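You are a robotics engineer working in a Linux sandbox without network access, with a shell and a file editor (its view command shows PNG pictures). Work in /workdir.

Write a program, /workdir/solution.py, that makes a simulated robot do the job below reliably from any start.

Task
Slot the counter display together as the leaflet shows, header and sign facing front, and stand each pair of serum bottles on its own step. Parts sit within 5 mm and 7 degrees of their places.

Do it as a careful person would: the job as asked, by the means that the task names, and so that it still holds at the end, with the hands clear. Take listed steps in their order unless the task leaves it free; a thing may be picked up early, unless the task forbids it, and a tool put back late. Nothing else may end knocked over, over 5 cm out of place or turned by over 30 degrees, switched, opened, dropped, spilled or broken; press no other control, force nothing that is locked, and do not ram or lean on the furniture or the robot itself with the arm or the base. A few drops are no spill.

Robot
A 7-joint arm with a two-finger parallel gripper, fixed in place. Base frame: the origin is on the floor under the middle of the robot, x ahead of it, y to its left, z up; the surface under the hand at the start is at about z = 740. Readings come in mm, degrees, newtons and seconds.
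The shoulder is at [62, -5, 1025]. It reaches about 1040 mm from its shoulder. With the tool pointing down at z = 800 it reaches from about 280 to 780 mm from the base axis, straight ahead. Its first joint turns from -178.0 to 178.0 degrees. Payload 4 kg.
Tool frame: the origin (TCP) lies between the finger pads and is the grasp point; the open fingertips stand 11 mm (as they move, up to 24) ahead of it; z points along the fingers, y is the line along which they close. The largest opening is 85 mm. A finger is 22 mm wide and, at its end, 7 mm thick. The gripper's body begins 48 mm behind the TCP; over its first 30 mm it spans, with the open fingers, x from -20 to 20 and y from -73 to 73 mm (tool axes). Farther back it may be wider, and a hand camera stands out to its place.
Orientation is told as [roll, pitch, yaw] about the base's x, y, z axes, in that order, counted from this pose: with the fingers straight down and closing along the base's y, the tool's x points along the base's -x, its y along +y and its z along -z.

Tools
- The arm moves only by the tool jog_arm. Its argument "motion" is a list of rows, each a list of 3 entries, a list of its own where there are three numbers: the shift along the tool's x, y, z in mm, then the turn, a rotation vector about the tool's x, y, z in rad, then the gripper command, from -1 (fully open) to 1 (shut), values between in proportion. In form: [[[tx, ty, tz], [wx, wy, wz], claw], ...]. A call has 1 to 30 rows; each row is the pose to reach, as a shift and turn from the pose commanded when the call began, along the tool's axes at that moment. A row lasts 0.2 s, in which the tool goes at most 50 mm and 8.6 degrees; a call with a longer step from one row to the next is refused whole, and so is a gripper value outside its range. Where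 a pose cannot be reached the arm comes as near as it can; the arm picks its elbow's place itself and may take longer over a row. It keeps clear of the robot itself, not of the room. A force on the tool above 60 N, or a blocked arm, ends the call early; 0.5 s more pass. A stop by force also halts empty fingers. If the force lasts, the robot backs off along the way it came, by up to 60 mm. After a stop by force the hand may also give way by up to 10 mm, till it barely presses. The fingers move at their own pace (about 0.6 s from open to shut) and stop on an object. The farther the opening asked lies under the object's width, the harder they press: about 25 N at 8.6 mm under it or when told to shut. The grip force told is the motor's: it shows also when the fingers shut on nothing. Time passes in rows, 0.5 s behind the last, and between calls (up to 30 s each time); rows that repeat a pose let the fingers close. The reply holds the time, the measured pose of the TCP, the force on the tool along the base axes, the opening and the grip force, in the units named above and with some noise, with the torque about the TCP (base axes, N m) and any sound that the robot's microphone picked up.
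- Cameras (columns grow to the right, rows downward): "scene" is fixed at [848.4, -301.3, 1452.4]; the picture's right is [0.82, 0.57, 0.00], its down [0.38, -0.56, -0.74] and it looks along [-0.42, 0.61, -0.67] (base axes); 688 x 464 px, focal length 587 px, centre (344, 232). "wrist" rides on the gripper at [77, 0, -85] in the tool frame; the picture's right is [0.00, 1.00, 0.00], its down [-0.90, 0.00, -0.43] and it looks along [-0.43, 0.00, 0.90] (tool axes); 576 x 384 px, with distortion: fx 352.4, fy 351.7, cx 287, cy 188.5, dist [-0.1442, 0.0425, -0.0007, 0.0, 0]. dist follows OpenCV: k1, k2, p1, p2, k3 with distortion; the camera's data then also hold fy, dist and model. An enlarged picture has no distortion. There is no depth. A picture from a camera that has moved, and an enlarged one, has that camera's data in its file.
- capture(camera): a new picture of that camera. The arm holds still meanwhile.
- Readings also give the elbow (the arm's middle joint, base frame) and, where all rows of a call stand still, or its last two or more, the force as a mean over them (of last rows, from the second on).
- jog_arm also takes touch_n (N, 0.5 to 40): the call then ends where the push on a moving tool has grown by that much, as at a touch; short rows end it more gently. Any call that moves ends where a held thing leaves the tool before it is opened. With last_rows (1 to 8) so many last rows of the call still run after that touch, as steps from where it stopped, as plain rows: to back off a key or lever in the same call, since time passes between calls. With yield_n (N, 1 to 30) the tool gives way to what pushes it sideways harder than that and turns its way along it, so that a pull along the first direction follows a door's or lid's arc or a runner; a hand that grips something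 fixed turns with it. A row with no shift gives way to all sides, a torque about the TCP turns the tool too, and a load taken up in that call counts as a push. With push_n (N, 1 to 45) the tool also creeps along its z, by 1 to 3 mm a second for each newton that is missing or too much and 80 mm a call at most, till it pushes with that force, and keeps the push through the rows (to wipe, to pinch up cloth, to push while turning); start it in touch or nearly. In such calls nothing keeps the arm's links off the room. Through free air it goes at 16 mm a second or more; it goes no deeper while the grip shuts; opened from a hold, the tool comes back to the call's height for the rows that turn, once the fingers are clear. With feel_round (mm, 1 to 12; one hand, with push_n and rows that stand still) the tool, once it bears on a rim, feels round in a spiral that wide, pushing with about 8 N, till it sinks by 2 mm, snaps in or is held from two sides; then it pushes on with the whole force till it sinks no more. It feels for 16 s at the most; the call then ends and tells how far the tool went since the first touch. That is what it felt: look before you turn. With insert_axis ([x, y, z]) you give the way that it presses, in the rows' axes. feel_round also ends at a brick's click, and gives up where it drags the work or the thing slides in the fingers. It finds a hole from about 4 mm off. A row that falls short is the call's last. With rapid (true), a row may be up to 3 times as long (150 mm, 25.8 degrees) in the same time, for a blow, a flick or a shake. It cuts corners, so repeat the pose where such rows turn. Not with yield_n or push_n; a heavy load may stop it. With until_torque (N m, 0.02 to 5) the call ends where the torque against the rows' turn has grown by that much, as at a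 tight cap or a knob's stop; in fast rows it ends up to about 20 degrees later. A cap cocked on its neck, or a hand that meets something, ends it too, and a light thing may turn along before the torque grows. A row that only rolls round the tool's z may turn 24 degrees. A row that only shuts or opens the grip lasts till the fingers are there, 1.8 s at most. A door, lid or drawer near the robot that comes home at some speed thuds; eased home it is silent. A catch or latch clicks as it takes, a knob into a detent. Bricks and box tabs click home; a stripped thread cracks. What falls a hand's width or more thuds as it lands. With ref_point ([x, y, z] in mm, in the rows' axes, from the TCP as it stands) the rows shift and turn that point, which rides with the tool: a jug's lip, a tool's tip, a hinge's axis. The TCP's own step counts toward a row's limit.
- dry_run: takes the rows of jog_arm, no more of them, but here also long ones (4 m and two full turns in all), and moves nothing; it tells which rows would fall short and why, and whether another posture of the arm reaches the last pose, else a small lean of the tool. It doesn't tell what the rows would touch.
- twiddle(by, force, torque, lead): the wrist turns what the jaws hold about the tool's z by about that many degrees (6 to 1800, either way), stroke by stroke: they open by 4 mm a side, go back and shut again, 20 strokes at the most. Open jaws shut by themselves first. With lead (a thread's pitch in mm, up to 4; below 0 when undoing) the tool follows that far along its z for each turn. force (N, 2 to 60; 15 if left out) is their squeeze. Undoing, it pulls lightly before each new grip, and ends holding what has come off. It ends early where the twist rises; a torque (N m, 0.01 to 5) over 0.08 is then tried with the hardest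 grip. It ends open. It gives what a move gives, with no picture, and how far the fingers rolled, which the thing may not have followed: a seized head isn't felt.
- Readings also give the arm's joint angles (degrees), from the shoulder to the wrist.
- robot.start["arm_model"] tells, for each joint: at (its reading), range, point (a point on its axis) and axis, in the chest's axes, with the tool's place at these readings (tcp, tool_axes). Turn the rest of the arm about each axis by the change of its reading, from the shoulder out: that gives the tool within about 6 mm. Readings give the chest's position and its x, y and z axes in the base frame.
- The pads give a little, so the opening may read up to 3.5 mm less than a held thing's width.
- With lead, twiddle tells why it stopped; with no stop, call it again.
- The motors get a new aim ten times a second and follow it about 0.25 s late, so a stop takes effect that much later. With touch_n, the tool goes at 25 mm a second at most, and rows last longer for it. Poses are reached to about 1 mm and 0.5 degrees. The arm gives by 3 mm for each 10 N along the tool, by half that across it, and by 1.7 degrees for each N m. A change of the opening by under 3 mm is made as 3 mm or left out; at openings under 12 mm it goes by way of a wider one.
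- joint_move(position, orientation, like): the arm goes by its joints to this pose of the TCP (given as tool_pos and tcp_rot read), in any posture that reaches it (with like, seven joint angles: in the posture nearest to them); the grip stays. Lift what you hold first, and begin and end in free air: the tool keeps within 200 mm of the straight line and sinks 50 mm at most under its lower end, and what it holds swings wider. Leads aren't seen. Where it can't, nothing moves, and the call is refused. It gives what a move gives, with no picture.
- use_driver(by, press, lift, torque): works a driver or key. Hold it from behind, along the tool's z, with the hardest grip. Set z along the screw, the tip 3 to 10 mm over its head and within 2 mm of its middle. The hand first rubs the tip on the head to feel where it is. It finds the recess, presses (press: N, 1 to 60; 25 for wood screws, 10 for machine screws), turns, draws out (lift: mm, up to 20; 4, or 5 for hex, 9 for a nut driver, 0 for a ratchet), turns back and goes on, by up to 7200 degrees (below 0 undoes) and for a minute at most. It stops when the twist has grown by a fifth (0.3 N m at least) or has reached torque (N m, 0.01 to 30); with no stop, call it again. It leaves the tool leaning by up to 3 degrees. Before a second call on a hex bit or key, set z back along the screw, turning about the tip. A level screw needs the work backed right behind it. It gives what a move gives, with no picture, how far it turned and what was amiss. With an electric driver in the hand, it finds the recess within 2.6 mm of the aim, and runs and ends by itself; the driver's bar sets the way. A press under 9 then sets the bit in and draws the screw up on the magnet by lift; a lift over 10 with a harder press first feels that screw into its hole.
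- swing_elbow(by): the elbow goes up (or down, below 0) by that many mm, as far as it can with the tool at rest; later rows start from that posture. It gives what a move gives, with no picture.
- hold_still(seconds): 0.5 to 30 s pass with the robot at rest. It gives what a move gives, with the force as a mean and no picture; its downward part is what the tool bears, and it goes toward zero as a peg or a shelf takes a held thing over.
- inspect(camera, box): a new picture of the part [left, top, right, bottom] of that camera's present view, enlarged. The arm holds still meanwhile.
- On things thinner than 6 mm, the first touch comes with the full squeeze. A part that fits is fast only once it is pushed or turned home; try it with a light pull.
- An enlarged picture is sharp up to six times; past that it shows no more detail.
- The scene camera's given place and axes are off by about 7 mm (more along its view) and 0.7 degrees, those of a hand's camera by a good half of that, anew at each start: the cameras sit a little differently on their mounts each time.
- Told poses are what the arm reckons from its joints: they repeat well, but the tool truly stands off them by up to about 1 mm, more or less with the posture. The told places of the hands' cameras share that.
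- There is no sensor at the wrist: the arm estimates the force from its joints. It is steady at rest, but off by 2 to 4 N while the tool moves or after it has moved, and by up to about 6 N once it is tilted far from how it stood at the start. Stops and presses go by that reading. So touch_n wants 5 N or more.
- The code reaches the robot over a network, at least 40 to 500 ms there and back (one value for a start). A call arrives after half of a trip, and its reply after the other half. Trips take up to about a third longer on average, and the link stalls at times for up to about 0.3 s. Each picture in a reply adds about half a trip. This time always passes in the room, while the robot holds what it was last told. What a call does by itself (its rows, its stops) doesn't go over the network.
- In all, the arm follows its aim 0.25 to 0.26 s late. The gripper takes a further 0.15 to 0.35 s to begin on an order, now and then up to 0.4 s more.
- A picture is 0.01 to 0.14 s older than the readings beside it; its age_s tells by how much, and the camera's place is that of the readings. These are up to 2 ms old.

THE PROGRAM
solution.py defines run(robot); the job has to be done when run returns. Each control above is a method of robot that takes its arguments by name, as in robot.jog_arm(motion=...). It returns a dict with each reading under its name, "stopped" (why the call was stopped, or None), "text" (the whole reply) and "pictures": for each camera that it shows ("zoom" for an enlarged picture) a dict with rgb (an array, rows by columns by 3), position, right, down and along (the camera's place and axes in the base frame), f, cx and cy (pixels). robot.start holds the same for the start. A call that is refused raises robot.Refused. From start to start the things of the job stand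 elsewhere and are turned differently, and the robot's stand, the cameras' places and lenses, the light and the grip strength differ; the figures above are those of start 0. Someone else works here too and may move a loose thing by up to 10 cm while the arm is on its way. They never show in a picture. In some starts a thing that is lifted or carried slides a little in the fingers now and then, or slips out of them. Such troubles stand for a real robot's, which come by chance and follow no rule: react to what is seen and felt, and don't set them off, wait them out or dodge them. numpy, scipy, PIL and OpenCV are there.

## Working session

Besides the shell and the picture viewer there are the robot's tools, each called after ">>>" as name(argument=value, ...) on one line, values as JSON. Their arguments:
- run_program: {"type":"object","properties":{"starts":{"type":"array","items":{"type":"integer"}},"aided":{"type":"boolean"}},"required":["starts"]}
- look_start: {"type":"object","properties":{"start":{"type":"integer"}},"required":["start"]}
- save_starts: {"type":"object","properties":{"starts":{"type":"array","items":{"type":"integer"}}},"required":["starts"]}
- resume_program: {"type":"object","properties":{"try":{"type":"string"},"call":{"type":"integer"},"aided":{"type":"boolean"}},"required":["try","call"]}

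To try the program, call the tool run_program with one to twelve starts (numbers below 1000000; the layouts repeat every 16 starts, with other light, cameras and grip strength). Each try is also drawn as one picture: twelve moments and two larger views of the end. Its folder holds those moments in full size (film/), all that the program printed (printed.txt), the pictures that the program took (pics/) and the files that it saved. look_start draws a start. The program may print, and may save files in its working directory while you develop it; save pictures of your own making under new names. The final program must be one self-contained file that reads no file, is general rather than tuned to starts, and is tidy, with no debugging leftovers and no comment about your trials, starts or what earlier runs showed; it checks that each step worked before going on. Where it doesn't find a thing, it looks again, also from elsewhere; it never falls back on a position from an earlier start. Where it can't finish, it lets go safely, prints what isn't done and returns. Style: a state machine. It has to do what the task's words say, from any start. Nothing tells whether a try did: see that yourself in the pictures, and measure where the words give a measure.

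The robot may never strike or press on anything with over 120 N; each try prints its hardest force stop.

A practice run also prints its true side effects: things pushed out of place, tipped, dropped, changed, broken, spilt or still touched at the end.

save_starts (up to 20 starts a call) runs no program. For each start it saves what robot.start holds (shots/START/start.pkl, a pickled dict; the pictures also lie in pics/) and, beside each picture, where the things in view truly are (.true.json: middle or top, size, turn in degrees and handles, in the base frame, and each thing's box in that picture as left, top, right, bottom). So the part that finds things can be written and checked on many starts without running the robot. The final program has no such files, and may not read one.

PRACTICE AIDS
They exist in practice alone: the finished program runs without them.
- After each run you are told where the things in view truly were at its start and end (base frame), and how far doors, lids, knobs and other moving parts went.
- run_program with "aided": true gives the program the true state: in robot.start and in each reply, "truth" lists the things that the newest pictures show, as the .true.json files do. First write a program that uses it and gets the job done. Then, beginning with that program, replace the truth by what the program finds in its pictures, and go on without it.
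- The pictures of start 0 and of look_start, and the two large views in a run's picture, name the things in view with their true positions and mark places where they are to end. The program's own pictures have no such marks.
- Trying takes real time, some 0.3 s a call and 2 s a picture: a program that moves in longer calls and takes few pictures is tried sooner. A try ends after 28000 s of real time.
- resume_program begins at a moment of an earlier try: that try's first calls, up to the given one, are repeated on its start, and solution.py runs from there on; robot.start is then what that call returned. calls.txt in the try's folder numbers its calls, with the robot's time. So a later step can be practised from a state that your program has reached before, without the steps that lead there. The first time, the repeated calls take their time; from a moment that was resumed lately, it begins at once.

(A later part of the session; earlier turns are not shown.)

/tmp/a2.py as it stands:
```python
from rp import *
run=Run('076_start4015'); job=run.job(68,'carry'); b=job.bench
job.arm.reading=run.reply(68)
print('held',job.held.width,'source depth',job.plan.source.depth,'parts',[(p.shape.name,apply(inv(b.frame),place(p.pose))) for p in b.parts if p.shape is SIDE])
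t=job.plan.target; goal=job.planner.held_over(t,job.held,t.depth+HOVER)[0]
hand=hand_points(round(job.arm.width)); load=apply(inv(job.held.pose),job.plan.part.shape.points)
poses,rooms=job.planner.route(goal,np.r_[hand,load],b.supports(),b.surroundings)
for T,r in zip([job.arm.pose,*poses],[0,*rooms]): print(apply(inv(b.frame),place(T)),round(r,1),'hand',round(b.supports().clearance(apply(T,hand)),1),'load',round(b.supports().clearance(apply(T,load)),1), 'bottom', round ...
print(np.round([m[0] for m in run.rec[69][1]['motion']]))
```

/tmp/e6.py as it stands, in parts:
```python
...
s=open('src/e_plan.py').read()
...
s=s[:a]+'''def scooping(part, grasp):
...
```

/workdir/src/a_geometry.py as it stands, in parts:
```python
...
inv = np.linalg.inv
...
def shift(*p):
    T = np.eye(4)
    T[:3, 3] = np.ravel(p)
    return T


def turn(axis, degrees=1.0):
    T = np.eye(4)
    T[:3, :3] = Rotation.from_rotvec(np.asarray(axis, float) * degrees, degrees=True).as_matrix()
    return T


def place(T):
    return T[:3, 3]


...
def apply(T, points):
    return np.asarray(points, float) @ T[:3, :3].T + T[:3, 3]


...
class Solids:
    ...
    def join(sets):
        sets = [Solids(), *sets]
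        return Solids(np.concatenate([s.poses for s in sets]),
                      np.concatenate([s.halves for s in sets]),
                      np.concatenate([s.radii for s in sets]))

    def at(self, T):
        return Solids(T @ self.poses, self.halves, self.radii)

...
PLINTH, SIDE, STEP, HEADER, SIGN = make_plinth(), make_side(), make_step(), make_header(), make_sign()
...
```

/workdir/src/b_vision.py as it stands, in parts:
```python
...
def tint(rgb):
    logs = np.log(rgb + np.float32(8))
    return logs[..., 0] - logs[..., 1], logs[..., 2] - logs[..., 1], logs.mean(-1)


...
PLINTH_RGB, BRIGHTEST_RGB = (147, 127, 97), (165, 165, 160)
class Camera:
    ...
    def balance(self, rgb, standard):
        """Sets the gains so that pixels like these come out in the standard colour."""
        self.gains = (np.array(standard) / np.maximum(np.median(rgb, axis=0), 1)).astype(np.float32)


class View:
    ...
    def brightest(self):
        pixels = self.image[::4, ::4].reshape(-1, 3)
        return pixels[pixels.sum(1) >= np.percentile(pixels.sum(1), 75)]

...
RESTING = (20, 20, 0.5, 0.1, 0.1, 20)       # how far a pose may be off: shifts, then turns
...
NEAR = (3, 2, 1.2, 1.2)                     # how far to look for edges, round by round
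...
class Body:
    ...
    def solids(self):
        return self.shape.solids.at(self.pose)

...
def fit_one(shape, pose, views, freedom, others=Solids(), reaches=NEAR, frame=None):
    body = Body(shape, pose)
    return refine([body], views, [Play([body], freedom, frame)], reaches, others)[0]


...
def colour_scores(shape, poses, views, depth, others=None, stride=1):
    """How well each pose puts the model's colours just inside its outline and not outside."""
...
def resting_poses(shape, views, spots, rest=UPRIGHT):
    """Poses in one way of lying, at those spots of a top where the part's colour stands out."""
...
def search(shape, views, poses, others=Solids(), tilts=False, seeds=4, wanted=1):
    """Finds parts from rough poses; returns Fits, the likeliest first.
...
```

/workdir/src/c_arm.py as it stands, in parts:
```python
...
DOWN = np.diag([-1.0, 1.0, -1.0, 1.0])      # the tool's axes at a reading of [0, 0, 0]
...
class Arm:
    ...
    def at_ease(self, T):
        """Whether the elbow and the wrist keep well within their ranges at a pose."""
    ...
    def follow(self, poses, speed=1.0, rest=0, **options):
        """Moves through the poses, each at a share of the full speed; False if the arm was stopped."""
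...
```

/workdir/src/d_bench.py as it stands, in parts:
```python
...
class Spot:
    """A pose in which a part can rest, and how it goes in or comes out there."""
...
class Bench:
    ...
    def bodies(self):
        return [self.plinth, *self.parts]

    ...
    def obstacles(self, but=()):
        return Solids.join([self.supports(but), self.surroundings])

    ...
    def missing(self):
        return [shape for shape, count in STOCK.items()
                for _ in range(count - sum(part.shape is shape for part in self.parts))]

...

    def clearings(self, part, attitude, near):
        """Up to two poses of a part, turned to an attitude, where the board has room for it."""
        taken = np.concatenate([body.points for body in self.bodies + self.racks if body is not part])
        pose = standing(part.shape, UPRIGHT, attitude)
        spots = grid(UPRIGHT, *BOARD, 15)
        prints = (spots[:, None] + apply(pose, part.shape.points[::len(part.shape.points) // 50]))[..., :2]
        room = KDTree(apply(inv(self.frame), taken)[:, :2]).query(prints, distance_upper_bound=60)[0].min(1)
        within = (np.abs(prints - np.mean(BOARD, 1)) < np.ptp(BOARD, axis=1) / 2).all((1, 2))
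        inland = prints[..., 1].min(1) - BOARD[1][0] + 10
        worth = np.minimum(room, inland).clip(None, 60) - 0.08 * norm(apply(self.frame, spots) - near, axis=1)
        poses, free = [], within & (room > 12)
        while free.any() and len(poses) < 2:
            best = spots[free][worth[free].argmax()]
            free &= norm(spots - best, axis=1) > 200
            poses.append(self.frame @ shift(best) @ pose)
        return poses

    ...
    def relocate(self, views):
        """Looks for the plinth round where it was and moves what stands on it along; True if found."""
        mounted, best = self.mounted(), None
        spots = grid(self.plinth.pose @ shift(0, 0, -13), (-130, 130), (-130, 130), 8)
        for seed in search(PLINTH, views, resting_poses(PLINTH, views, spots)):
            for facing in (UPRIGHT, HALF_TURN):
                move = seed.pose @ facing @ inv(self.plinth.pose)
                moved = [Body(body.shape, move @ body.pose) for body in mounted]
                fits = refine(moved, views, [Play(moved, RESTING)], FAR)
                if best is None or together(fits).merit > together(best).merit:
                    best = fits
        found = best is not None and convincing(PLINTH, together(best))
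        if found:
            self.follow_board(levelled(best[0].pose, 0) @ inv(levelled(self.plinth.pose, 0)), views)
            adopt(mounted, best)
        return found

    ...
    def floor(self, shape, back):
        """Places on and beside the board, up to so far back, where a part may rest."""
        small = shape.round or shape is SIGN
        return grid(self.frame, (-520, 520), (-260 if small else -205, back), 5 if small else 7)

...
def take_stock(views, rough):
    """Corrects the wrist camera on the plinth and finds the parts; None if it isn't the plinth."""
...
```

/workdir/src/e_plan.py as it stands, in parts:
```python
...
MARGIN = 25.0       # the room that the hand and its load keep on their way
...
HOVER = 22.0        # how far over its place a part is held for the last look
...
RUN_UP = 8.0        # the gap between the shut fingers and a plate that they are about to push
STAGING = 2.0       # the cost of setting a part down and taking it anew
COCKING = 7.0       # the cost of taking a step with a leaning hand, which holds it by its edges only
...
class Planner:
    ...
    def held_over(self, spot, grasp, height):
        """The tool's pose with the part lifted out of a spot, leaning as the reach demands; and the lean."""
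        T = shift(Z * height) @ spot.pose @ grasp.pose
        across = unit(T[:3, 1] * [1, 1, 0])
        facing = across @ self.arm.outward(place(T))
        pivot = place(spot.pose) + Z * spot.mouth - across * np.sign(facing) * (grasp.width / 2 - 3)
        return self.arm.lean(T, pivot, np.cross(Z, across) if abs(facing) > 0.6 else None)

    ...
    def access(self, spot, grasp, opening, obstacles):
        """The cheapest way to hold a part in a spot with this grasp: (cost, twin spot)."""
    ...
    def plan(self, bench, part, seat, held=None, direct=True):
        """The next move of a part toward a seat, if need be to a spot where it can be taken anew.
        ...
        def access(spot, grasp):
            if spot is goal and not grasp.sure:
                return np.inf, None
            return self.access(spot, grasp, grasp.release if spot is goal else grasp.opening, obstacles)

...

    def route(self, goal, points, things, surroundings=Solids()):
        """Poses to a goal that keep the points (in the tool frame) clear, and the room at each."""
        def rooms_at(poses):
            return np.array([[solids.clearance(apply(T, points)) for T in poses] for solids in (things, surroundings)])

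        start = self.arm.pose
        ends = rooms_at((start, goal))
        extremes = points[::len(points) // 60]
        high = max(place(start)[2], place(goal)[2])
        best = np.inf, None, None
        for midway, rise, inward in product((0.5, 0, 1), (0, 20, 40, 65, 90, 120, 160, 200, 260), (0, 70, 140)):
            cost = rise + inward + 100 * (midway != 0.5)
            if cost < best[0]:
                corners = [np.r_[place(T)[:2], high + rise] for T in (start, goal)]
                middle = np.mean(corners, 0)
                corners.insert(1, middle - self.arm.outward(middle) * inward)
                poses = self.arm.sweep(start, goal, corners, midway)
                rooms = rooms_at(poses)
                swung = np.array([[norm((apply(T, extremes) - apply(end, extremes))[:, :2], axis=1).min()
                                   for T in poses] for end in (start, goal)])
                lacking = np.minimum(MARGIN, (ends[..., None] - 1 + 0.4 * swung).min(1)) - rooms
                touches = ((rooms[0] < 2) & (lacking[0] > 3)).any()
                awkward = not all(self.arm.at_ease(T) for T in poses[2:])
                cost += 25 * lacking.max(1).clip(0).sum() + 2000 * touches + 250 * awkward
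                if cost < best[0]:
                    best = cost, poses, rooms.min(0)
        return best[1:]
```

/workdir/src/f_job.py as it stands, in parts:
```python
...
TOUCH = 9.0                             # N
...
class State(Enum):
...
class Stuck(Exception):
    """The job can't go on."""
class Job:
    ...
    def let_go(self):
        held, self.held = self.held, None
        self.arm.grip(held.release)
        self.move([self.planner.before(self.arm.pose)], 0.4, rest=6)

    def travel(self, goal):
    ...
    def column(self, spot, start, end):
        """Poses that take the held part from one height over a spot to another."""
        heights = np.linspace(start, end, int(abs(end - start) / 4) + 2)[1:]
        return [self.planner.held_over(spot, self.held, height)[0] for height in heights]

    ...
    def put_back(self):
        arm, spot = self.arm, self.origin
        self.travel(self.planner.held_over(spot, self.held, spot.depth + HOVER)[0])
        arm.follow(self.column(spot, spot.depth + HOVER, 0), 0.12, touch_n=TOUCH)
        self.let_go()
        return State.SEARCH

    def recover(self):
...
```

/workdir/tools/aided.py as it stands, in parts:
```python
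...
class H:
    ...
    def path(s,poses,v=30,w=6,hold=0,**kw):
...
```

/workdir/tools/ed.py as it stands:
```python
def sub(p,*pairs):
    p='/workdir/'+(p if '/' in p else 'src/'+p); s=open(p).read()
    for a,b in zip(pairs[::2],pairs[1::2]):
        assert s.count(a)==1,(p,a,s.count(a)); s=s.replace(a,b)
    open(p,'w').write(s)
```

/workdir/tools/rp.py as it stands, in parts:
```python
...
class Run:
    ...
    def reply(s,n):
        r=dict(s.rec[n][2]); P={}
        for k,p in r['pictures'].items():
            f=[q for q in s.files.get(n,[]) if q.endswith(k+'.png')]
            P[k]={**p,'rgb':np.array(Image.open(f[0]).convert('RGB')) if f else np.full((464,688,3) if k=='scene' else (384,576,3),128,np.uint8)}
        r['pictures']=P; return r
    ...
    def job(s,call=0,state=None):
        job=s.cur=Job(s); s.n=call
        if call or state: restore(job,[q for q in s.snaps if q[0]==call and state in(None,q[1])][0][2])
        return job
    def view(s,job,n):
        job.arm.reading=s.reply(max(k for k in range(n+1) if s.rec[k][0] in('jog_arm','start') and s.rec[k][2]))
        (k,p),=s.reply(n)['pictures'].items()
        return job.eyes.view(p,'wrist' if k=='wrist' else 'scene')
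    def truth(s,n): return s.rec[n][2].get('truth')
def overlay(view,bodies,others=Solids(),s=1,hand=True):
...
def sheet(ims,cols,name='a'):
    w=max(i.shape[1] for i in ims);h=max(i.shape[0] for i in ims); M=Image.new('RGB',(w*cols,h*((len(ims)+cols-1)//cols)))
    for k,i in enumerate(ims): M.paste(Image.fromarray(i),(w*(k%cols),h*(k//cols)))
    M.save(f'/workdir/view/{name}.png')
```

```bash
cd /workdir && cat src/b_vision.py
```

```text
from a_geometry import *


# ------------------------------------------------------------------ pictures

# Per colour: middle and spread of log(R/G) and of log(B/G), and the least log brightness.
PALETTE = np.array([(0.14, 0.08, -0.25, 0.10, 3.8),     # kraft
                    (0.11, 0.11, -0.15, 0.13, 3.3),     # cut edge
                    (-0.62, 0.27, 0.01, 0.14, 3.0),     # teal
                    (0.00, 0.07, -0.01, 0.08, 4.1),     # white
                    (0.95, 0.35, -0.12, 0.30, 3.2),     # red
                    (0.40, 0.15, 0.11, 0.09, 3.5),      # pink
                    (0.21, 0.12, 0.44, 0.20, 3.3),      # purple
                    (0.16, 0.14, -0.88, 0.36, 3.3)],    # yellow
                   np.float32)


def tint(rgb):
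    logs = np.log(rgb + np.float32(8))
    return logs[..., 0] - logs[..., 1], logs[..., 2] - logs[..., 1], logs.mean(-1)


def likeness(tints, colour):
    """How well pixels match a colour of the palette, from 0 to 1."""
    red, blue, light = tints
    red0, red_spread, blue0, blue_spread, darkest = np.moveaxis(PALETTE[colour], -1, 0)
    apart = ((red - red0) / red_spread) ** 2 + ((blue - blue0) / blue_spread) ** 2
    return np.clip((light - darkest) * 4 + 0.5, 0, 1) / (1 + (apart / 1.6) ** 3)


PLINTH_RGB, BRIGHTEST_RGB = (147, 127, 97), (165, 165, 160)


class Camera:
    """What has been learnt about one camera: the error of its mount and its colour cast."""

    def __init__(self, on_hand=False):
        self.on_hand = on_hand
        self.correction = np.eye(4)
        self.gains = np.ones(3, np.float32)

    def balance(self, rgb, standard):
        """Sets the gains so that pixels like these come out in the standard colour."""
        self.gains = (np.array(standard) / np.maximum(np.median(rgb, axis=0), 1)).astype(np.float32)


class View:
    """One picture with its camera, and the hand as it stood when the picture was taken."""

    def __init__(self, picture, camera, hand):
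        self.camera, self.hand = camera, hand
        self.told = shift(picture["position"])
        left, _, right = np.linalg.svd(np.array([picture[k] for k in ("right", "down", "along")]).T)
        self.told[:3, :3] = left @ right
        self.f, self.fy = picture["f"], picture.get("fy", picture["f"])
        self.cx, self.cy = picture["cx"] - 0.5, picture["cy"] - 0.5
        self.dist = [float(k) for k in picture.get("dist", ())]
        self.image = cv2.GaussianBlur(np.asarray(picture["rgb"], np.float32), (0, 0), 0.7)
        self.height, self.width = self.image.shape[:2]
        self.mapped = None, None

    @property
    def pose(self):
        return self.told @ self.camera.correction

    @property
    def eye(self):
        return place(self.pose)

    def pixels(self, ahead):
        """Pixel places of points given in the camera's frame; far outside if not in view."""
        depth = np.maximum(ahead[..., 2], 1)
        x, y = ahead[..., 0] / depth, ahead[..., 1] / depth
        if self.dist:
            k1, k2, p1, p2, k3 = self.dist
            r2 = np.minimum(x * x + y * y, 2)
            scale = 1 + r2 * (k1 + r2 * (k2 + r2 * k3))
            x, y = (x * scale + 2 * p1 * x * y + p2 * (r2 + 2 * x * x),
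                    y * scale + 2 * p2 * x * y + p1 * (r2 + 2 * y * y))
        u = np.where(ahead[..., 2] > 5, self.cx + self.f * x, -1e3)
        return np.clip(np.stack([u, self.cy + self.fy * y], -1), -1e4, 1e4)

    def project(self, points):
        return self.pixels(apply(inv(self.pose), points))

    def trace(self, ahead, along):
        """Pixel places of edge points, the way out of their faces, and pixels per mm."""
        at = self.pixels(ahead)
        way = unit(self.pixels(ahead + along * 0.5) - at)
        return at, np.stack([-way[..., 1], way[..., 0]], -1), self.f / np.maximum(ahead[..., 2], 5)

    def holds(self, at, margin=0):
        return ((at[..., 0] > margin) & (at[..., 0] < self.width - 1 - margin)
                & (at[..., 1] > margin) & (at[..., 1] < self.height - 1 - margin))

    def rgb(self, at):
        grid = np.atleast_3d(at).astype(np.float32) if at.ndim == 3 else at[None].astype(np.float32)
        values = cv2.remap(self.image, grid, None, cv2.INTER_LINEAR, borderMode=cv2.BORDER_REPLICATE)
        return values.reshape(*at.shape[:-1], 3) * self.camera.gains

    def brightest(self):
        pixels = self.image[::4, ::4].reshape(-1, 3)
        return pixels[pixels.sum(1) >= np.percentile(pixels.sum(1), 75)]

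    @property
    def maps(self):
        """Each colour's likeness over the picture."""
        if self.mapped[0] is not self.camera.gains:
            tints = tint(self.image * self.camera.gains)
            maps = [cv2.GaussianBlur(likeness(tints, c), (0, 0), 1.0) for c in range(len(PALETTE))]
            self.mapped = self.camera.gains, np.array(maps)
        return self.mapped[1]

    @cached_property
    def clear(self):
        """For each colour, where the picture tells of it: that is where the hand doesn't cover it."""
        return np.tile(self.beside(self.hand), (len(PALETTE), 1, 1))

    def without(self, bodies):
        """The same view, telling nothing of the colours of these bodies where it shows them."""
        view = copy(self)
        view.clear = self.clear.copy()
        for body in bodies:
            view.clear[[body.shape.colour, body.shape.back]] &= self.beside(body.solids)
        return view

    def beside(self, solids):
        covered = np.zeros((self.height, self.width), np.uint8)
        for solid in zip(solids.poses, solids.halves, solids.radii):
            ahead = apply(inv(self.pose), Solids(*solid).surface(12))
            at = self.pixels(ahead[ahead[:, 2] > 25])
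            if len(at) > 2:
                cv2.fillConvexPoly(covered, cv2.convexHull(at.astype(np.int32)), 1)
        return covered == 0

    def look_up(self, at, colour):
        """A colour's likeness at pixel places, and whether the picture tells of them."""
        u = np.clip(at[..., 0] + 0.5, 0, self.width - 1).astype(np.intp)
        v = np.clip(at[..., 1] + 0.5, 0, self.height - 1).astype(np.intp)
        return self.maps[colour, v, u], self.holds(at) & self.clear[colour, v, u]


# ------------------------------------------------------------------ fitting models to edges

RESTING = (20, 20, 0.5, 0.1, 0.1, 20)       # how far a pose may be off: shifts, then turns
ANY_POSE = (20, 20, 20, 20, 20, 20)
NEAR = (3, 2, 1.2, 1.2)                     # how far to look for edges, round by round
FAR = (10, 7, 5, *NEAR)


@dataclass(eq=False)
class Body:
    shape: Shape
    pose: np.ndarray

    @property
    def solids(self):
        return self.shape.solids.at(self.pose)

    @property
    def points(self):
        return apply(self.pose, self.shape.points)


class Play:
    """How far some bodies may be off together, along and about the axes of a frame."""

    def __init__(self, bodies, freedom, frame=None, reach=np.inf):
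        self.bodies, self.freedom, self.reach = bodies, freedom, reach
        self.frame = shift(place(bodies[0].pose)) if frame is None else frame


@dataclass
class Fit:
    pose: np.ndarray
    seen: float         # mm of outline that the pictures should show
    support: float      # the share of it that they do show
    least: float = 1.0  # that share among the edges of the direction that shows worst

    @property
    def merit(self):
        return self.seen * (self.support - 0.33)


def match_edges(shape, pose, view, others, reach):
    """Looks across the model's outline for the picture's edges.

    Returns the points, the change of their miss with their place, the miss in mm,
    its uncertainty, the quality of each match, the length that it stands for and its direction.
    """
    edges = shape.edges
    edges = Edges(edges.table[edges.showing(apply(inv(pose), view.eye))])
    to_camera = inv(view.pose) @ pose
    ahead = apply(to_camera, edges.point)
    at, out, scale = view.trace(ahead, edges.along @ to_camera[:3, :3].T)
    points = apply(pose, edges.point)
    keep = view.holds(at, 5)
    if keep.any():
        sight = points[keep] + unit(view.eye - points[keep]) * 1.5
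        keep[keep] = ~(view.hand.hide(view.eye, sight, 0.8) | others.hide(view.eye, sight, 0.3)
                       | shape.solids.at(pose).hide(view.eye, sight, -0.7))
    if not keep.any():
        return None
    edges = Edges(edges.table[keep])
    ahead, at, out, scale, points = ahead[keep], at[keep], out[keep], scale[keep], points[keep]

    spread = np.clip(reach * scale, 2.0, 50)
    steps = np.arange(-np.ceil(spread.max()) - 4, np.ceil(spread.max()) + 4.1, 0.5)
    line = at[:, None] + steps[:, None] * out[:, None]
    beside = np.stack([out[:, 1], -out[:, 0]], -1)[:, None]
    rgb = (view.rgb(line - beside) + view.rgb(line) + view.rgb(line + beside)) / 3
    change = norm(rgb[:, 8:-4] - rgb[:, 4:-8], axis=-1)
    light = (rgb[:, 8:-4] + rgb[:, 4:-8]).mean(-1) / 2
    # A bottle in the hand is seen at such a slant that its gloss hides its colour.
    glossy = shape.round and view.camera.on_hand and norm(view.eye - place(pose)) < 160
    inside = 1.0 if glossy else likeness(tint(rgb[:, 1:-11]), edges.colour[:, None])
    quality = inside * np.tanh(change / (light + 25) * 4)
    quality[:, 1:-1] *= (change[:, 1:-1] >= change[:, :-2]) & (change[:, 1:-1] > change[:, 2:])
    steps = steps[6:-6]
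    quality *= (np.abs(steps) <= spread[:, None]) & view.holds(line[:, 6:-6], 2)
    best = (quality * np.exp(-0.7 * (steps / spread[:, None]) ** 2))[:, 1:-1].argmax(1) + 1
    rows = np.arange(len(best))
    before, peak, after = (change[rows, best + k] for k in (-1, 0, 1))
    fine = np.clip(0.25 * (after - before) / np.maximum(2 * peak - before - after, 1e-3), -0.25, 0.25)
    miss = (steps[best] + fine) / scale

    slope = np.stack([((view.pixels(ahead + axis * 0.2) - at) * out).sum(1) for axis in np.eye(3)], 1)
    slope = slope / (0.2 * scale[:, None]) @ view.pose[:3, :3].T
    foreshortened = norm(np.cross(edges.along @ pose[:3, :3].T, unit(view.eye - points)), axis=1)
    error = np.hypot(0.2, 0.5 / scale)
    return points, slope, miss, error, quality[rows, best], edges.length * foreshortened, edges.along


def refine(bodies, views, plays, reaches, others=Solids(), cameras=None):
    """Moves models onto the pictures' edges and returns one Fit for each body.

    reaches tells how far to look in each round. cameras maps each camera that is to be
    corrected along with the bodies to its freedom.
    """
    cameras = cameras or {}
    mounts = {camera: camera.correction for camera in cameras}
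    block = {camera: len(plays) + k for k, camera in enumerate(cameras)}
    spread = np.concatenate([np.zeros(0), *(play.freedom for play in plays), *cameras.values()])
    prior = 1 / np.maximum(spread, 1e-3) ** 2
    x = np.zeros((len(spread) // 6, 6))

    def pose_of(body):
        pose = body.pose
        for play, change in zip(plays, x):
            if body in play.bodies:
                pose = play.frame @ twist(change) @ inv(play.frame) @ pose
        return pose

    def lever(frame, points, slope):
        return np.c_[slope @ frame[:3, :3], np.radians(np.cross(points - place(frame), slope)) @ frame[:3, :3]]

    for reach in reaches:
        poses = [pose_of(body) for body in bodies]
        solids = [body.shape.solids.at(pose) for body, pose in zip(bodies, poses)]
        rows, tally = [], np.zeros((len(bodies), 2, 3))
        for k, (body, pose) in enumerate(zip(bodies, poses)):
            rest = Solids.join([others, *solids[:k], *solids[k + 1:]]).near(place(pose), 260)
            within = min([reach] + [play.reach for play in plays if body in play.bodies])
            for view in views:
                found = match_edges(body.shape, pose, view, rest, within)
                if found is None:
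                    continue
                points, slope, miss, error, quality, length, along = found
                J = np.zeros((len(miss), *x.shape))
                for n, play in enumerate(plays):
                    if body in play.bodies:
                        J[:, n] = lever(play.frame, points, slope)
                if view.camera in cameras:
                    J[:, block[view.camera]] = -lever(view.pose, points, slope)
                rows.append(np.c_[J.reshape(len(miss), -1), miss, error, quality ** 2 * length / 8])
                shown = (quality > 0.25) & (np.abs(miss) < 0.5 + 2 * error)
                tally[k] += np.array([length, length * shown]) @ along ** 2
        if not rows:
            break
        rows = np.concatenate(rows)
        J, (miss, error, weight) = rows[:, :-3], rows[:, -3:].T
        step = np.zeros(x.size)
        for width in (reach, reach / 2, reach / 3, reach / 4):
            w = weight / error ** 2 / (1 + ((miss - J @ step) / np.maximum(1.3 * error, width)) ** 2) ** 2
            step = np.linalg.solve(J.T @ (J * w[:, None]) + np.diag(prior), J.T @ (w * miss) - prior * x.ravel())
        x += step.reshape(x.shape)
        for camera, n in block.items():
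            camera.correction = mounts[camera] @ twist(x[n])
    return [Fit(pose_of(body), seen.sum(), shown.sum() / max(seen.sum(), 1),
                (shown / np.maximum(seen, 1))[seen >= 0.15 * seen.sum()].min())
            for body, (seen, shown) in zip(bodies, tally)]


def fit_one(shape, pose, views, freedom, others=Solids(), reaches=NEAR, frame=None):
    body = Body(shape, pose)
    return refine([body], views, [Play([body], freedom, frame)], reaches, others)[0]


# ------------------------------------------------------------------ searching for parts

def colour_scores(shape, poses, views, depth, others=None, stride=1):
    """How well each pose puts the model's colours just inside its outline and not outside."""
    edges = Edges(shape.sparse_edges.table[::stride])
    total = np.zeros(len(poses))
    for view in views:
        shown = np.ones(len(edges.point), bool)
        if others is not None:
            shown = ~others.hide(view.eye, apply(poses[0], edges.point), -1)
        within = np.flatnonzero(view.holds(view.project(poses[:, :3, 3]), -60))
        for batch in np.array_split(within, len(within) // 2000 + 1):
            T = (inv(view.pose) @ poses[batch]).astype(np.float32)
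            R, origin = T[:, :3, :3], T[:, :3, 3]
            eyes = -np.einsum("nij,ni->nj", R, origin)
            n, k = np.nonzero(edges.showing(eyes) & shown)
            ahead = np.einsum("nij,nj->ni", R[n], edges.point[k].astype(np.float32)) + origin[n]
            along = np.einsum("nij,nj->ni", R[n], edges.along[k].astype(np.float32))
            at, out, scale = view.trace(ahead, along)
            across = out * np.maximum(scale * depth, 1.5)[:, None]
            inner, known = view.look_up(at - across, edges.colour[k])
            outer, _ = view.look_up(at + across, edges.colour[k])
            weight = known * edges.length[k]
            if not shape.round:
                weight = weight * np.clip(4 * (unit(eyes[n] - edges.point[k]) * edges.normal[k]).sum(1), 0, 1)
            total[batch] += np.bincount(n, (inner * (1.3 - outer) - 0.45) * weight, len(T))
    return total


def climb(shape, pose, views, spread, others=None, rounds=6):
    """Improves a pose's colour score by trying ever smaller random changes."""
    random = np.random.default_rng(0)
    best = pose[None]
    for k in range(rounds):
        change = random.normal(size=(160, 6)) * spread * 0.68 ** k
        change[:len(best)] = 0
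        poses = best[np.arange(len(change)) % len(best)]
        poses[:, :3, :3] = Rotation.from_rotvec(change[:, 3:], degrees=True).as_matrix() @ poses[:, :3, :3]
        poses[:, :3, 3] += change[:, :3]
        scores = colour_scores(shape, poses, views, max(shape.band * 0.8 ** k, 1.5), others)
        best = poses[np.argsort(-scores)[:6]]
    return best[0]


def colour_at(points, views, colour):
    """How plainly the pictures show a colour at each point."""
    shown, known = np.swapaxes([view.look_up(view.project(points), colour) for view in views], 0, 1)
    return (shown * known).sum(0) / (known.sum(0) + 0.5)


def spread_out(turns, middles):
    poses = np.tile(turns, (len(middles), 1, 1))
    poses[:, :3, 3] += np.repeat(middles, len(turns), 0)
    return poses


def resting_poses(shape, views, spots, rest=UPRIGHT):
    """Poses in one way of lying, at those spots of a top where the part's colour stands out."""
    heights = apply(rest, shape.points)[:, 2]
    middles = spots - Z * heights.min()
    probes = middles + Z * (heights.max() if shape in (PLINTH, STEP) else 0)
    colour = shape.back if rest[2, 1] > 0.9 else shape.colour
    near = (X, -X, Y, -Y, Z, -Z) if shape in (SIGN, HEADER) else (np.zeros(3),)
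    strength = np.max([colour_at(probes + step * 10, views, colour) for step in near], 0)
    if colour == WHITE:
        ring = [turn(Z, yaw)[:3, 0] * 30 for yaw in range(0, 360, 45)]
        strength -= np.min([colour_at(probes + step, views, colour) for step in ring], 0)
    order = np.argsort(-strength)[:2500 if colour == WHITE else 900]
    turns = np.array([turn(Z, yaw) @ rest for yaw in range(5, shape.headings(rest), 10)])
    return spread_out(turns, middles[order[strength[order] > 0.12]])


def loose_poses(shape, views, space, spacing, colour):
    """Poses in every attitude round the blobs of one of the part's colours in a grid of points."""
    size = np.ptp(shape.points, axis=0).max() / spacing
    points = space.reshape(-1, 3)
    strength = colour_at(points, views, colour).reshape(space.shape[:3]) ** 2
    blobs = gaussian_filter(strength, size / 10) - 0.8 * gaussian_filter(strength, (size / 3, size / 3, 0))
    turns = np.tile(np.eye(4), (150 if shape.round else 700, 1, 1))
    turns[:, :3, :3] = Rotation.random(len(turns), 0).as_matrix()
    turns[:, :3, 3] = -turns[:, :3, :3] @ shape.points.mean(0)
    return spread_out(turns, points[np.argsort(-blobs.ravel())[:160]])


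def search(shape, views, poses, others=Solids(), tilts=False, seeds=4, wanted=1):
    """Finds parts from rough poses; returns Fits, the likeliest first.

    It ends when the wanted number show plainly, or when that many seeds have been tried.
    """
    if len(others.poses) and len(poses):
        middles, index = np.unique(poses[:, :3, 3].round(), axis=0, return_inverse=True)
        free = np.concatenate([others.distances(some).min(0) > 0.5 for some in np.array_split(middles, 20)])
        poses = poses[free[index.ravel()]]
    if not len(poses):
        return []
    poses = poses[np.argsort(-colour_scores(shape, poses, views, shape.band, stride=5))[:5000]]
    scores = colour_scores(shape, poses, views, shape.band)
    fits = []
    while len(fits) < seeds and wanted and scores.max() > -np.inf:
        seed = poses[scores.argmax()]
        alike = np.einsum("nij,ij->n", poses[:, :3, :3], seed[:3, :3]) > 2.6
        scores[alike & (norm(poses[:, :3, 3] - place(seed), axis=1) < 25)] = -np.inf
        pose = climb(shape, seed, views, (6, 6, 6, 7, 7, 7) if tilts else (5, 5, 0, 0, 0, 6), others)
        freedom = ANY_POSE if tilts else RESTING
        fit = fit_one(shape, pose, views, freedom, others, (4, *NEAR))
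        rivals = [fit_one(shape, fit.pose @ change, views, freedom, others) for change in shape.lookalikes]
        fit = max([fit, *rivals], key=lambda fit: fit.support * (fit.seen > 50))
        solids = shape.solids.at(fit.pose)
        if fit.support > shape.proof + 0.2 and fit.least > shape.proof and others.clearance(solids.poses[:, :3, 3]) > 0:
            scores[solids.distances(poses[:, :3, 3]).min(0) < 10] = -np.inf
            others, wanted = Solids.join([others, solids]), wanted - 1
        fits.append(fit)
    return sorted(fits, key=lambda fit: -fit.merit)
```

```bash
cd /workdir && cat > /tmp/a3.py <<'EOF'
from rp import *
run=Run('076_start4005'); job=run.job(20,'choose'); b=job.bench
ns=[n for n in sorted(run.files) if 0<n<=20 and run.rec[n][0]=='capture']
views=[run.view(job,n) for n in ns]
T=[t for t in run.truth(ns[0]) if 'step' in t['name']]
yk=[k for k in T[0] if k.startswith(('turn','yaw'))][0]
steps=[]
for t in T:
    pose=shift(t['centre'])@turn(Z,t[yk]); f=fit_one(STEP,pose,views,RESTING,b.solids(),NEAR)
    print('true step',np.round(t['centre']),'fit',f.seen,round(f.support,2),round(f.least,2),'proof',STEP.proof,'colour',colour_scores(STEP,np.array([pose]),views))
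    steps.append(Body(STEP,f.pose))
poses=resting_poses(STEP,views,b.floor(STEP,150)); print(len(poses))
for f in search(STEP,views,poses,b.solids(),False,14,3): print(apply(inv(b.frame),place(f.pose)),f.seen,round(f.support,2),round(f.least,2))
print(views[0].camera.gains)
sheet([cv2.resize(overlay(views[k],steps,b.solids()),(576,384)) for k in (0,1,4,5,6,7)],3)
EOF
PYTHONPATH=tools:$PYTHONPATH python /tmp/a3.py
```

```text
Traceback (most recent call last):
  File "/tmp/a3.py", line 2, in <module>
    run=Run('076_start4005'); job=run.job(20,'choose'); b=job.bench
                                  ~~~~~~~^^^^^^^^^^^^^
  File "/workdir/tools/rp.py", line 39, in job
    if call or state: restore(job,[q for q in s.snaps if q[0]==call and state in(None,q[1])][0][2])
                                  ~~~~~~~~~~~~~~~~~~~~~~~~~~~~~~~~~~~~~~~~~~~~~~~~~~~~~~~~~~^^^
IndexError: list index out of range
```

```bash
cd /workdir && sed -i "s/job=run.job(20,'choose')/N=run.snaps[1][0]; job=run.job(N,'choose')/; s/0<n<=20/0<n<=N/; s/np.array(\[pose\]),views))/np.array([pose]),views,STEP.band))/" /tmp/a3.py && PYTHONPATH=tools:$PYTHONPATH python /tmp/a3.py
```

```text
true step [712. 288. 763.] fit 3912.0904728088917 0.85 0.76 proof 0.7 colour [-295.66]
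true step [655. 231. 763.] fit 3785.4721285530586 0.82 0.69 proof 0.7 colour [-111.53]
true step [590. 201. 763.] fit 3730.4137371482548 0.76 0.7 proof 0.7 colour [-455.3]
45000
[249.81 -10.77  15.09] 3785.396556832565 0.82 0.69
[-606.58  -66.66   15.  ] 460.31097858505666 0.18 0.11
[ 523.52 -224.29   15.  ] 234.44445169295577 0.0 0.0
[ 526.79 -220.85   15.  ] 250.4301743549952 0.0 0.0
[-543.57  -84.04   14.99] 780.7126991522891 0.16 0.15
[-577.25 -111.75   15.  ] 736.2283998856531 0.14 0.1
[ 473.62 -180.43   15.  ] 782.7296919522021 0.08 0.0
[ 461.97 -176.93   15.  ] 849.821860208302 0.09 0.0
[ 435.87 -204.41   15.  ] 895.5531262725921 0.08 0.03
[323.71  24.38  14.92] 3032.163618163036 0.25 0.11
[235.87 -55.75  14.98] 3794.077056988263 0.25 0.1
[412.53 -18.43  15.01] 1918.3908208213686 0.11 0.06
[328.78  31.05  14.98] 2839.7124187419327 0.12 0.1
[-304.57 -117.68   14.92] 2649.9456230486753 0.1 0.04
[0.58 0.52 0.51]
```

View /workdir/view/a.png

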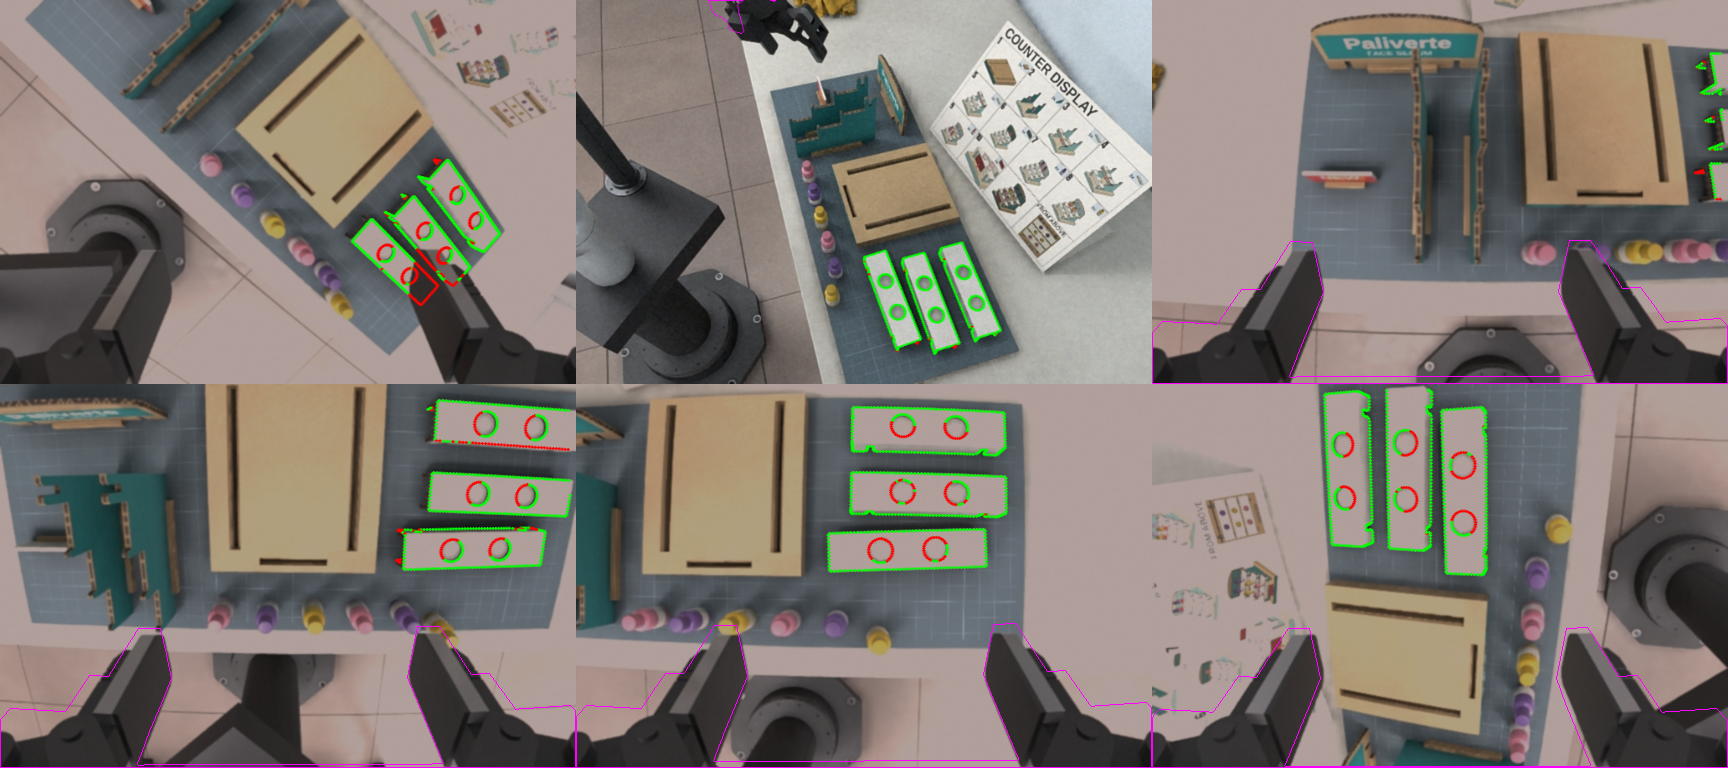

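```bash
cd /workdir && cat > /tmp/a4.py <<'EOF'
import glob,os,numpy as np
from PIL import Image
R={}
for d in sorted(glob.glob('runs/*_start*')):
    if not os.path.exists(d+'/calls.pkl') or not os.path.exists(d+'/snaps.pkl'): continue
    fs=sorted(f for f in glob.glob(d+'/pics/0[0-2]*_wrist.png'))
    if len(fs)<8: continue
    im=np.array([np.array(Image.open(f).convert('RGB'))[::4,::4] for f in fs[2:8]])
    z=sorted(glob.glob(d+'/pics/0[0-4]*_zoom.png'))
    zs=(np.array(Image.open(z[0]).convert('RGB')).min(-1)>235).mean() if z else 0
    R[d.split('start')[1]]=((im.min(-1)>235).mean(),zs,d.split('/')[1],np.percentile(im.reshape(-1,3),92,axis=0))
print(len(R),'starts')
for k in sorted(R.values(),key=lambda r:-r[0])[:10]: print('wrist',round(k[0],3),k[2],k[3])
for k in sorted(R.values(),key=lambda r:-r[1])[:4]: print('scene',round(k[1],3),k[2])
EOF
python /tmp/a4.py; ls tools; nproc
```

```text
188 starts
wrist 0.316 076_start4005 [255. 255. 255.]
wrist 0.024 045_start609 [221. 221. 215.]
wrist 0.01 045_start600 [198. 203. 201.]
wrist 0.009 044_start527 [201. 209. 198.]
wrist 0.009 048_start725 [216. 219. 215.]
wrist 0.008 029_start204 [214. 210. 200.]
wrist 0.003 070_start3018 [199. 198. 190.]
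wrist 0.002 042_start403 [220. 218. 200.]
wrist 0.002 053_start802 [195. 200. 198.]
wrist 0.001 013_start105 [211. 206. 193.]
scene 0.005 076_start4015
scene 0.005 016_start109
scene 0.004 029_start204
scene 0.003 040_start313
aided.py
anom.py
audit_routes.py
base.py
bench_hand.py
bench_rest.py
bench_survey.py
build.py
cal0.py
col.py
collect.py
dev.py
devhook.py
dropstat.py
ed.py
endcheck.py
ends.py
final_043.py.txt
final_055.py.txt
final_074.py.txt
jumps.py
lg.py
log.txt
mont.py
plantest.py
r1.py
recs.py
rp.py
seatstats.py
setup2.py
t1.py
tab.py
vt.py
wristtest.py
x0.npy
2
```

```bash
cd /workdir && cat > /tmp/e2.py <<'EOF'
from ed import sub
B='src/b_vision.py'
sub(B,'''        self.mapped = None, None
''','''        self.developed = self.mapped = None, None
''')
sub(B,'''    def rgb(self, at):
        grid = np.atleast_3d(at).astype(np.float32) if at.ndim == 3 else at[None].astype(np.float32)
        values = cv2.remap(self.image, grid, None, cv2.INTER_LINEAR, borderMode=cv2.BORDER_REPLICATE)
        return values.reshape(*at.shape[:-1], 3) * self.camera.gains
''','''    @property
    def balanced(self):
        """The picture without its colour cast; what is burnt out stays white."""
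        if self.developed[0] is not self.camera.gains:
            rgb = self.image * self.camera.gains
            glare = np.clip((self.image.min(-1, keepdims=True) - 220) / 25, 0, 1)
            self.developed = self.camera.gains, rgb + glare * (rgb.max(-1, keepdims=True) - rgb)
        return self.developed[1]

    def rgb(self, at):
        grid = np.atleast_3d(at).astype(np.float32) if at.ndim == 3 else at[None].astype(np.float32)
        values = cv2.remap(self.balanced, grid, None, cv2.INTER_LINEAR, borderMode=cv2.BORDER_REPLICATE)
        return values.reshape(*at.shape[:-1], 3)
''')
sub(B,"tints = tint(self.image * self.camera.gains)","tints = tint(self.balanced)")
P='src/e_plan.py'
sub(P,'''                awkward = not all(self.arm.at_ease(T) for T in poses[2:])
                cost += 25 * lacking.max(1).clip(0).sum() + 2000 * touches + 250 * awkward
''','''                aloft = np.array([place(T)[2] for T in (start, *poses)]) > high + rise - 8
                scrapes = np.r_[ends[0, 0], rooms[0]][aloft].min(initial=MARGIN) < 4
                awkward = not all(self.arm.at_ease(T) for T in poses[2:])
                cost += 25 * lacking.max(1).clip(0).sum() + 2000 * touches + 2000 * scrapes + 250 * awkward
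''')
sub(P,'''    def route(self, goal,''','''    def last_resort(self, bench, part, held):
        """A spot with room to lower the held part at as it hangs, though it may not stay that way; or None."""
        flat = bench.racks + [bench.plinth]
        spots = [Spot(part.shape, shift(Z * LEDGE) @ pose, 3, 0, 15) for yaw in range(0, 360, 45)
                 for pose in bench.clearings(part, turn(Z, yaw) @ DOWN @ inv(held.pose), place(bench.frame), flat)]
        options = [self.access(spot, held, held.release, bench.obstacles()) for spot in spots]
        return min(options, key=lambda option: option[0], default=(np.inf, None))[1]

    def route(self, goal,''')
sub(P,'''STAGING = 2.0 ''','''LEDGE = 50.0        # from how high a part is lowered by touch where it has no spot of its own
STAGING = 2.0 ''')
D='src/d_bench.py'
sub(D,'''    def clearings(self, part, attitude, near):
        """Up to two poses of a part, turned to an attitude, where the board has room for it."""
        taken = np.concatenate([body.points for body in self.bodies + self.racks if body is not part])
''','''    def clearings(self, part, attitude, near, over=()):
        """Up to two poses of a part, turned to an attitude, where the board has room for it over these bodies."""
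        taken = np.concatenate([body.points for body in self.bodies + self.racks if body not in (part, *over)])
''')
sub(D,'''        spots = grid(self.plinth.pose @ shift(0, 0, -13), (-130, 130), (-130, 130), 8)
''','''        spots = grid(self.plinth.pose @ shift(0, 0, -13), (-250, 250), (-250, 250), 8)
''')
J='src/f_job.py'
sub(J,'''        arm, spot = self.arm, self.origin
        self.travel(self.planner.held_over(spot, self.held, spot.depth + HOVER)[0])
        arm.follow(self.column(spot, spot.depth + HOVER, 0), 0.12, touch_n=TOUCH)
        self.let_go()
        return State.SEARCH
''','''        spot, lowest = self.origin, 0
        if self.planner.access(spot, self.held, self.held.release, self.bench.obstacles())[1] is None:
            spot, lowest = self.planner.last_resort(self.bench, self.plan.part, self.held), -LEDGE - 5
        if spot is None:
            spot, lowest = self.origin, 0
        self.travel(self.planner.held_over(spot, self.held, spot.depth + HOVER)[0])
        self.arm.follow(self.column(spot, spot.depth + HOVER, lowest), 0.12, touch_n=TOUCH)
        self.bench.traces[spot.shape] = [self.arm.pose @ inv(self.held.pose)]
        self.let_go()
        return State.SEARCH
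''')
EOF
PYTHONPATH=tools:$PYTHONPATH python /tmp/e2.py && awk 'length>120' src/*.py; PYTHONPATH=tools:$PYTHONPATH python /tmp/a2.py | sed -n 1,18p; cat tools/bench_survey.py | cut -c1-200; sed -n 1,40p tools/audit_routes.py | cut -c1-200
```

```text
held 78 source depth 13 parts [('side', array([-193.79,  -73.65,   78.8 ]))]
[-239.23  -32.57  129.78] 0 hand 0.7 load -1.6 bottom 18
[-239.23  -32.57  144.45] -1.7 hand -0.3 load -1.7 bottom 31
[-239.23  -32.57  159.12] -1.9 hand 2.7 load -1.9 bottom 44
[-239.23  -32.57  173.79] -2.1 hand 14.7 load -2.1 bottom 58
[-239.23  -32.57  188.46] -1.9 hand 27.9 load -1.9 bottom 71
[-239.23  -32.57  203.13] -1.1 hand 41.9 load -1.1 bottom 84
[-239.23  -32.57  217.8 ] -2.9 hand 50.0 load -2.9 bottom 97
[-239.23  -32.57  232.47] -2.4 hand 50.0 load -2.4 bottom 110
[-239.23  -32.57  247.14] 2.2 hand 50.0 load 2.2 bottom 122
[-239.23  -32.57  261.81] 8.9 hand 50.0 load 8.9 bottom 135
[-239.23  -32.57  276.48] 21.3 hand 50.0 load 21.3 bottom 147
[-229.53  -29.51  280.98] 28.7 hand 50.0 load 28.7 bottom 152
[-215.54  -25.08  280.98] 36.9 hand 50.0 load 36.9 bottom 152
[-201.56  -20.66  280.98] 45.6 hand 50.0 load 45.6 bottom 153
[-187.57  -16.23  280.98] 50.0 hand 50.0 load 50.0 bottom 154
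[-173.58  -11.81  280.98] 50.0 hand 50.0 load 50.0 bottom 154
[-159.6    -7.38  280.98] 50.0 hand 50.0 load 50.0 bottom 155
"""Errors of take_stock over recorded surveys."""
import sys; sys.path.insert(0,'/workdir/tools')
from rp import *
from multiprocessing import Pool
R45=turn(Z,45)[:3,:3]
def one(name):
    r=Run(name); job=r.job()
    end=[q[0] for q in r.snaps if q[1]=='choose'][0]
    def view(n):
        job.arm.reading=r.reply(max(k for k in range(n+1) if r.rec[k][0] in('jog_arm','start','joint_move'))); return job.eyes.view(r.reply(n)['pictures']['wrist'],'wrist')
    views=[view(n) for n in range(1,end+1) if r.rec[n][0]=='capture' and 'wrist' in r.rec[n][2]['pictures']]
    camera=views[0].camera; camera.balance(views[0].brightest(), BRIGHTEST_RGB)
    T=[t for n in range(end+1) for t in (r.truth(n) or [])]
    t0=time.time(); b=take_stock(views,shift(*[t for t in T if 'plinth' in t['name']][0]['centre']))
    E=np.array([R45@min([place(p.pose)-t['centre'] for t in T if p.shape.name.split()[-1] in t['name']],key=norm) for p in b.bodies])
    return f"{name} miss {len(b.missing())} yaw {heading(b.frame[:3,0]):.1f} mean {E.mean(0)} spread {np.abs(E-E.mean(0)).max():.1f} cam {offset(np.eye(4),camera.correction)} {time.time()-t0:.0f}s"
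if __name__=='__main__':
    print('\n'.join(Pool(2).map(one,[os.path.basename(d) for p in sys.argv[1].split(',') for d in sorted(glob.glob(f'/workdir/runs/{p}*'))],1)))
"""Least room on carry routes away from their ends."""
import sys; sys.path.insert(0,'/workdir/tools')
from rp import *
from multiprocessing import Pool
def one(d):
    r=Run(d); out=[]
    for call,st,_ in r.snaps:
        if st!='carry': continue
        job=r.job(call,'carry'); b=job.bench; t=job.plan.target
        if not job.held: continue
        if t.name=='header': t.depth=47
        hp=hand_points(round(job.arm.width)); pp=apply(inv(job.held.pose),job.plan.part.shape.points); ob=b.obstacles()
        goal=job.planner.held_over(t,job.held,t.depth+HOVER)[0]
        poses,rooms=job.planner.route(goal,np.r_[hp,pp],ob)
        far=np.array([[norm((apply(T,pp)-apply(e,pp))[:,:2],axis=1).max() for T in poses] for e in (job.arm.pose,goal)]).min(0)
        k=np.argmin(np.where(far>25,rooms,99))
        out.append((d,call,job.plan.part.shape.name.split()[-1]+('' if t.name else '*'),rooms[-1],rooms[k] if far[k]>25 else 50,k,len(poses),ob.clearance(apply(poses[k],hp))))
    return out
if __name__=='__main__':
    ds=[os.path.basename(d) for p in sys.argv[1].split(',') for d in sorted(glob.glob(f'/workdir/runs/{p}_*'))]
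    rows=sum(Pool(2).map(one,ds,1),[])
    for nm in sorted({r[2] for r in rows}):
        R=[r for r in rows if r[2]==nm]
        print(nm.ljust(8),len(R),'end',np.percentile([r[3] for r in R],[0,10,50]),'way',np.percentile([r[4] for r in R],[0,10,50]))
        for r in sorted(R,key=lambda r:r[4])[:3]:
            if r[4]<14: print('     ',r[0],r[1],'end %.0f way %.0f at %d/%d hand %.0f'%r[3:])
```

```bash
cd /workdir && cat > /tmp/e3.py <<'EOF'
from ed import sub
sub('src/f_job.py','''        if spot is None:
            spot, lowest = self.origin, 0
''','''        if spot is None:
            raise Stuck("there is no room to set the part down")
''')
EOF
PYTHONPATH=tools:$PYTHONPATH python /tmp/e3.py; cat > /tmp/a5.py <<'EOF'
from rp import *
from multiprocessing import Pool
def one(a):
    name,gain=a
    r=Run(name); job=r.job(); end=[q[0] for q in r.snaps if q[1]=='choose'][0]
    def view(n):
        job.arm.reading=r.reply(max(k for k in range(n+1) if r.rec[k][0] in('jog_arm','start','joint_move')))
        p=r.reply(n)['pictures']['wrist']; p['rgb']=np.clip(p['rgb']*gain,0,255).astype(np.uint8); return job.eyes.view(p,'wrist')
    views=[view(n) for n in range(1,end+1) if r.rec[n][0]=='capture' and 'wrist' in r.rec[n][2]['pictures']]
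    camera=views[0].camera; camera.balance(views[0].brightest(), BRIGHTEST_RGB)
    T=[t for n in range(end+1) for t in (r.truth(n) or [])]
    b=take_stock(views,shift(*[t for t in T if 'plinth' in t['name']][0]['centre']))
    burnt=np.mean([(v.image.min(-1)>235).mean() for v in views])
    if b is None: return f'{name} x{gain} burnt {burnt:.2f} NO PLINTH'
    E=np.array([min([place(p.pose)-t['centre'] for t in T if p.shape.name.split()[-1] in t['name']],key=norm) for p in b.bodies])
    return f"{name} x{gain} burnt {burnt:.2f} missing {[s.name for s in b.missing()]} spread {np.abs(E-E.mean(0)).max():.1f} step support {[round(fit_one(STEP,p.pose,views,RESTING,b.solids([p])).support,2) for p in b.parts if p.shape is STEP]}"
if __name__=='__main__':
    print('\n'.join(Pool(2).map(one,[('076_start4005',1.),('076_start4005',1.08),('045_start609',1.),('045_start609',1.2),('048_start725',1.),('048_start725',1.25),('029_start204',1.25),('076_start4001',1.),('076_start4015',1.),('070_start3018',1.35)],1)))
EOF
PYTHONPATH=tools:$PYTHONPATH python /tmp/a5.py
```

```text
076_start4005 x1.0 burnt 0.32 missing [] spread 1.1 step support [np.float64(0.9), np.float64(0.91), np.float64(0.86)]
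076_start4005 x1.08 burnt 0.37 NO PLINTH
045_start609 x1.0 burnt 0.02 missing [] spread 1.1 step support [np.float64(0.96), np.float64(0.94), np.float64(0.9)]
045_start609 x1.2 burnt 0.12 missing [] spread 1.1 step support [np.float64(0.96), np.float64(0.95), np.float64(0.89)]
048_start725 x1.0 burnt 0.01 missing [] spread 1.9 step support [np.float64(0.95), np.float64(0.95), np.float64(0.95)]
048_start725 x1.25 burnt 0.18 missing [] spread 1.9 step support [np.float64(0.95), np.float64(0.95), np.float64(0.95)]
029_start204 x1.25 burnt 0.13 missing [] spread 1.3 step support [np.float64(0.95), np.float64(0.94), np.float64(0.91)]
076_start4001 x1.0 burnt 0.00 missing [] spread 1.3 step support [np.float64(0.95), np.float64(0.96), np.float64(0.92)]
076_start4015 x1.0 burnt 0.00 missing [] spread 1.1 step support [np.float64(0.96), np.float64(0.96), np.float64(0.94)]
070_start3018 x1.35 burnt 0.19 missing [] spread 1.3 step support [np.float64(0.95), np.float64(0.89), np.float64(0.86)]
```

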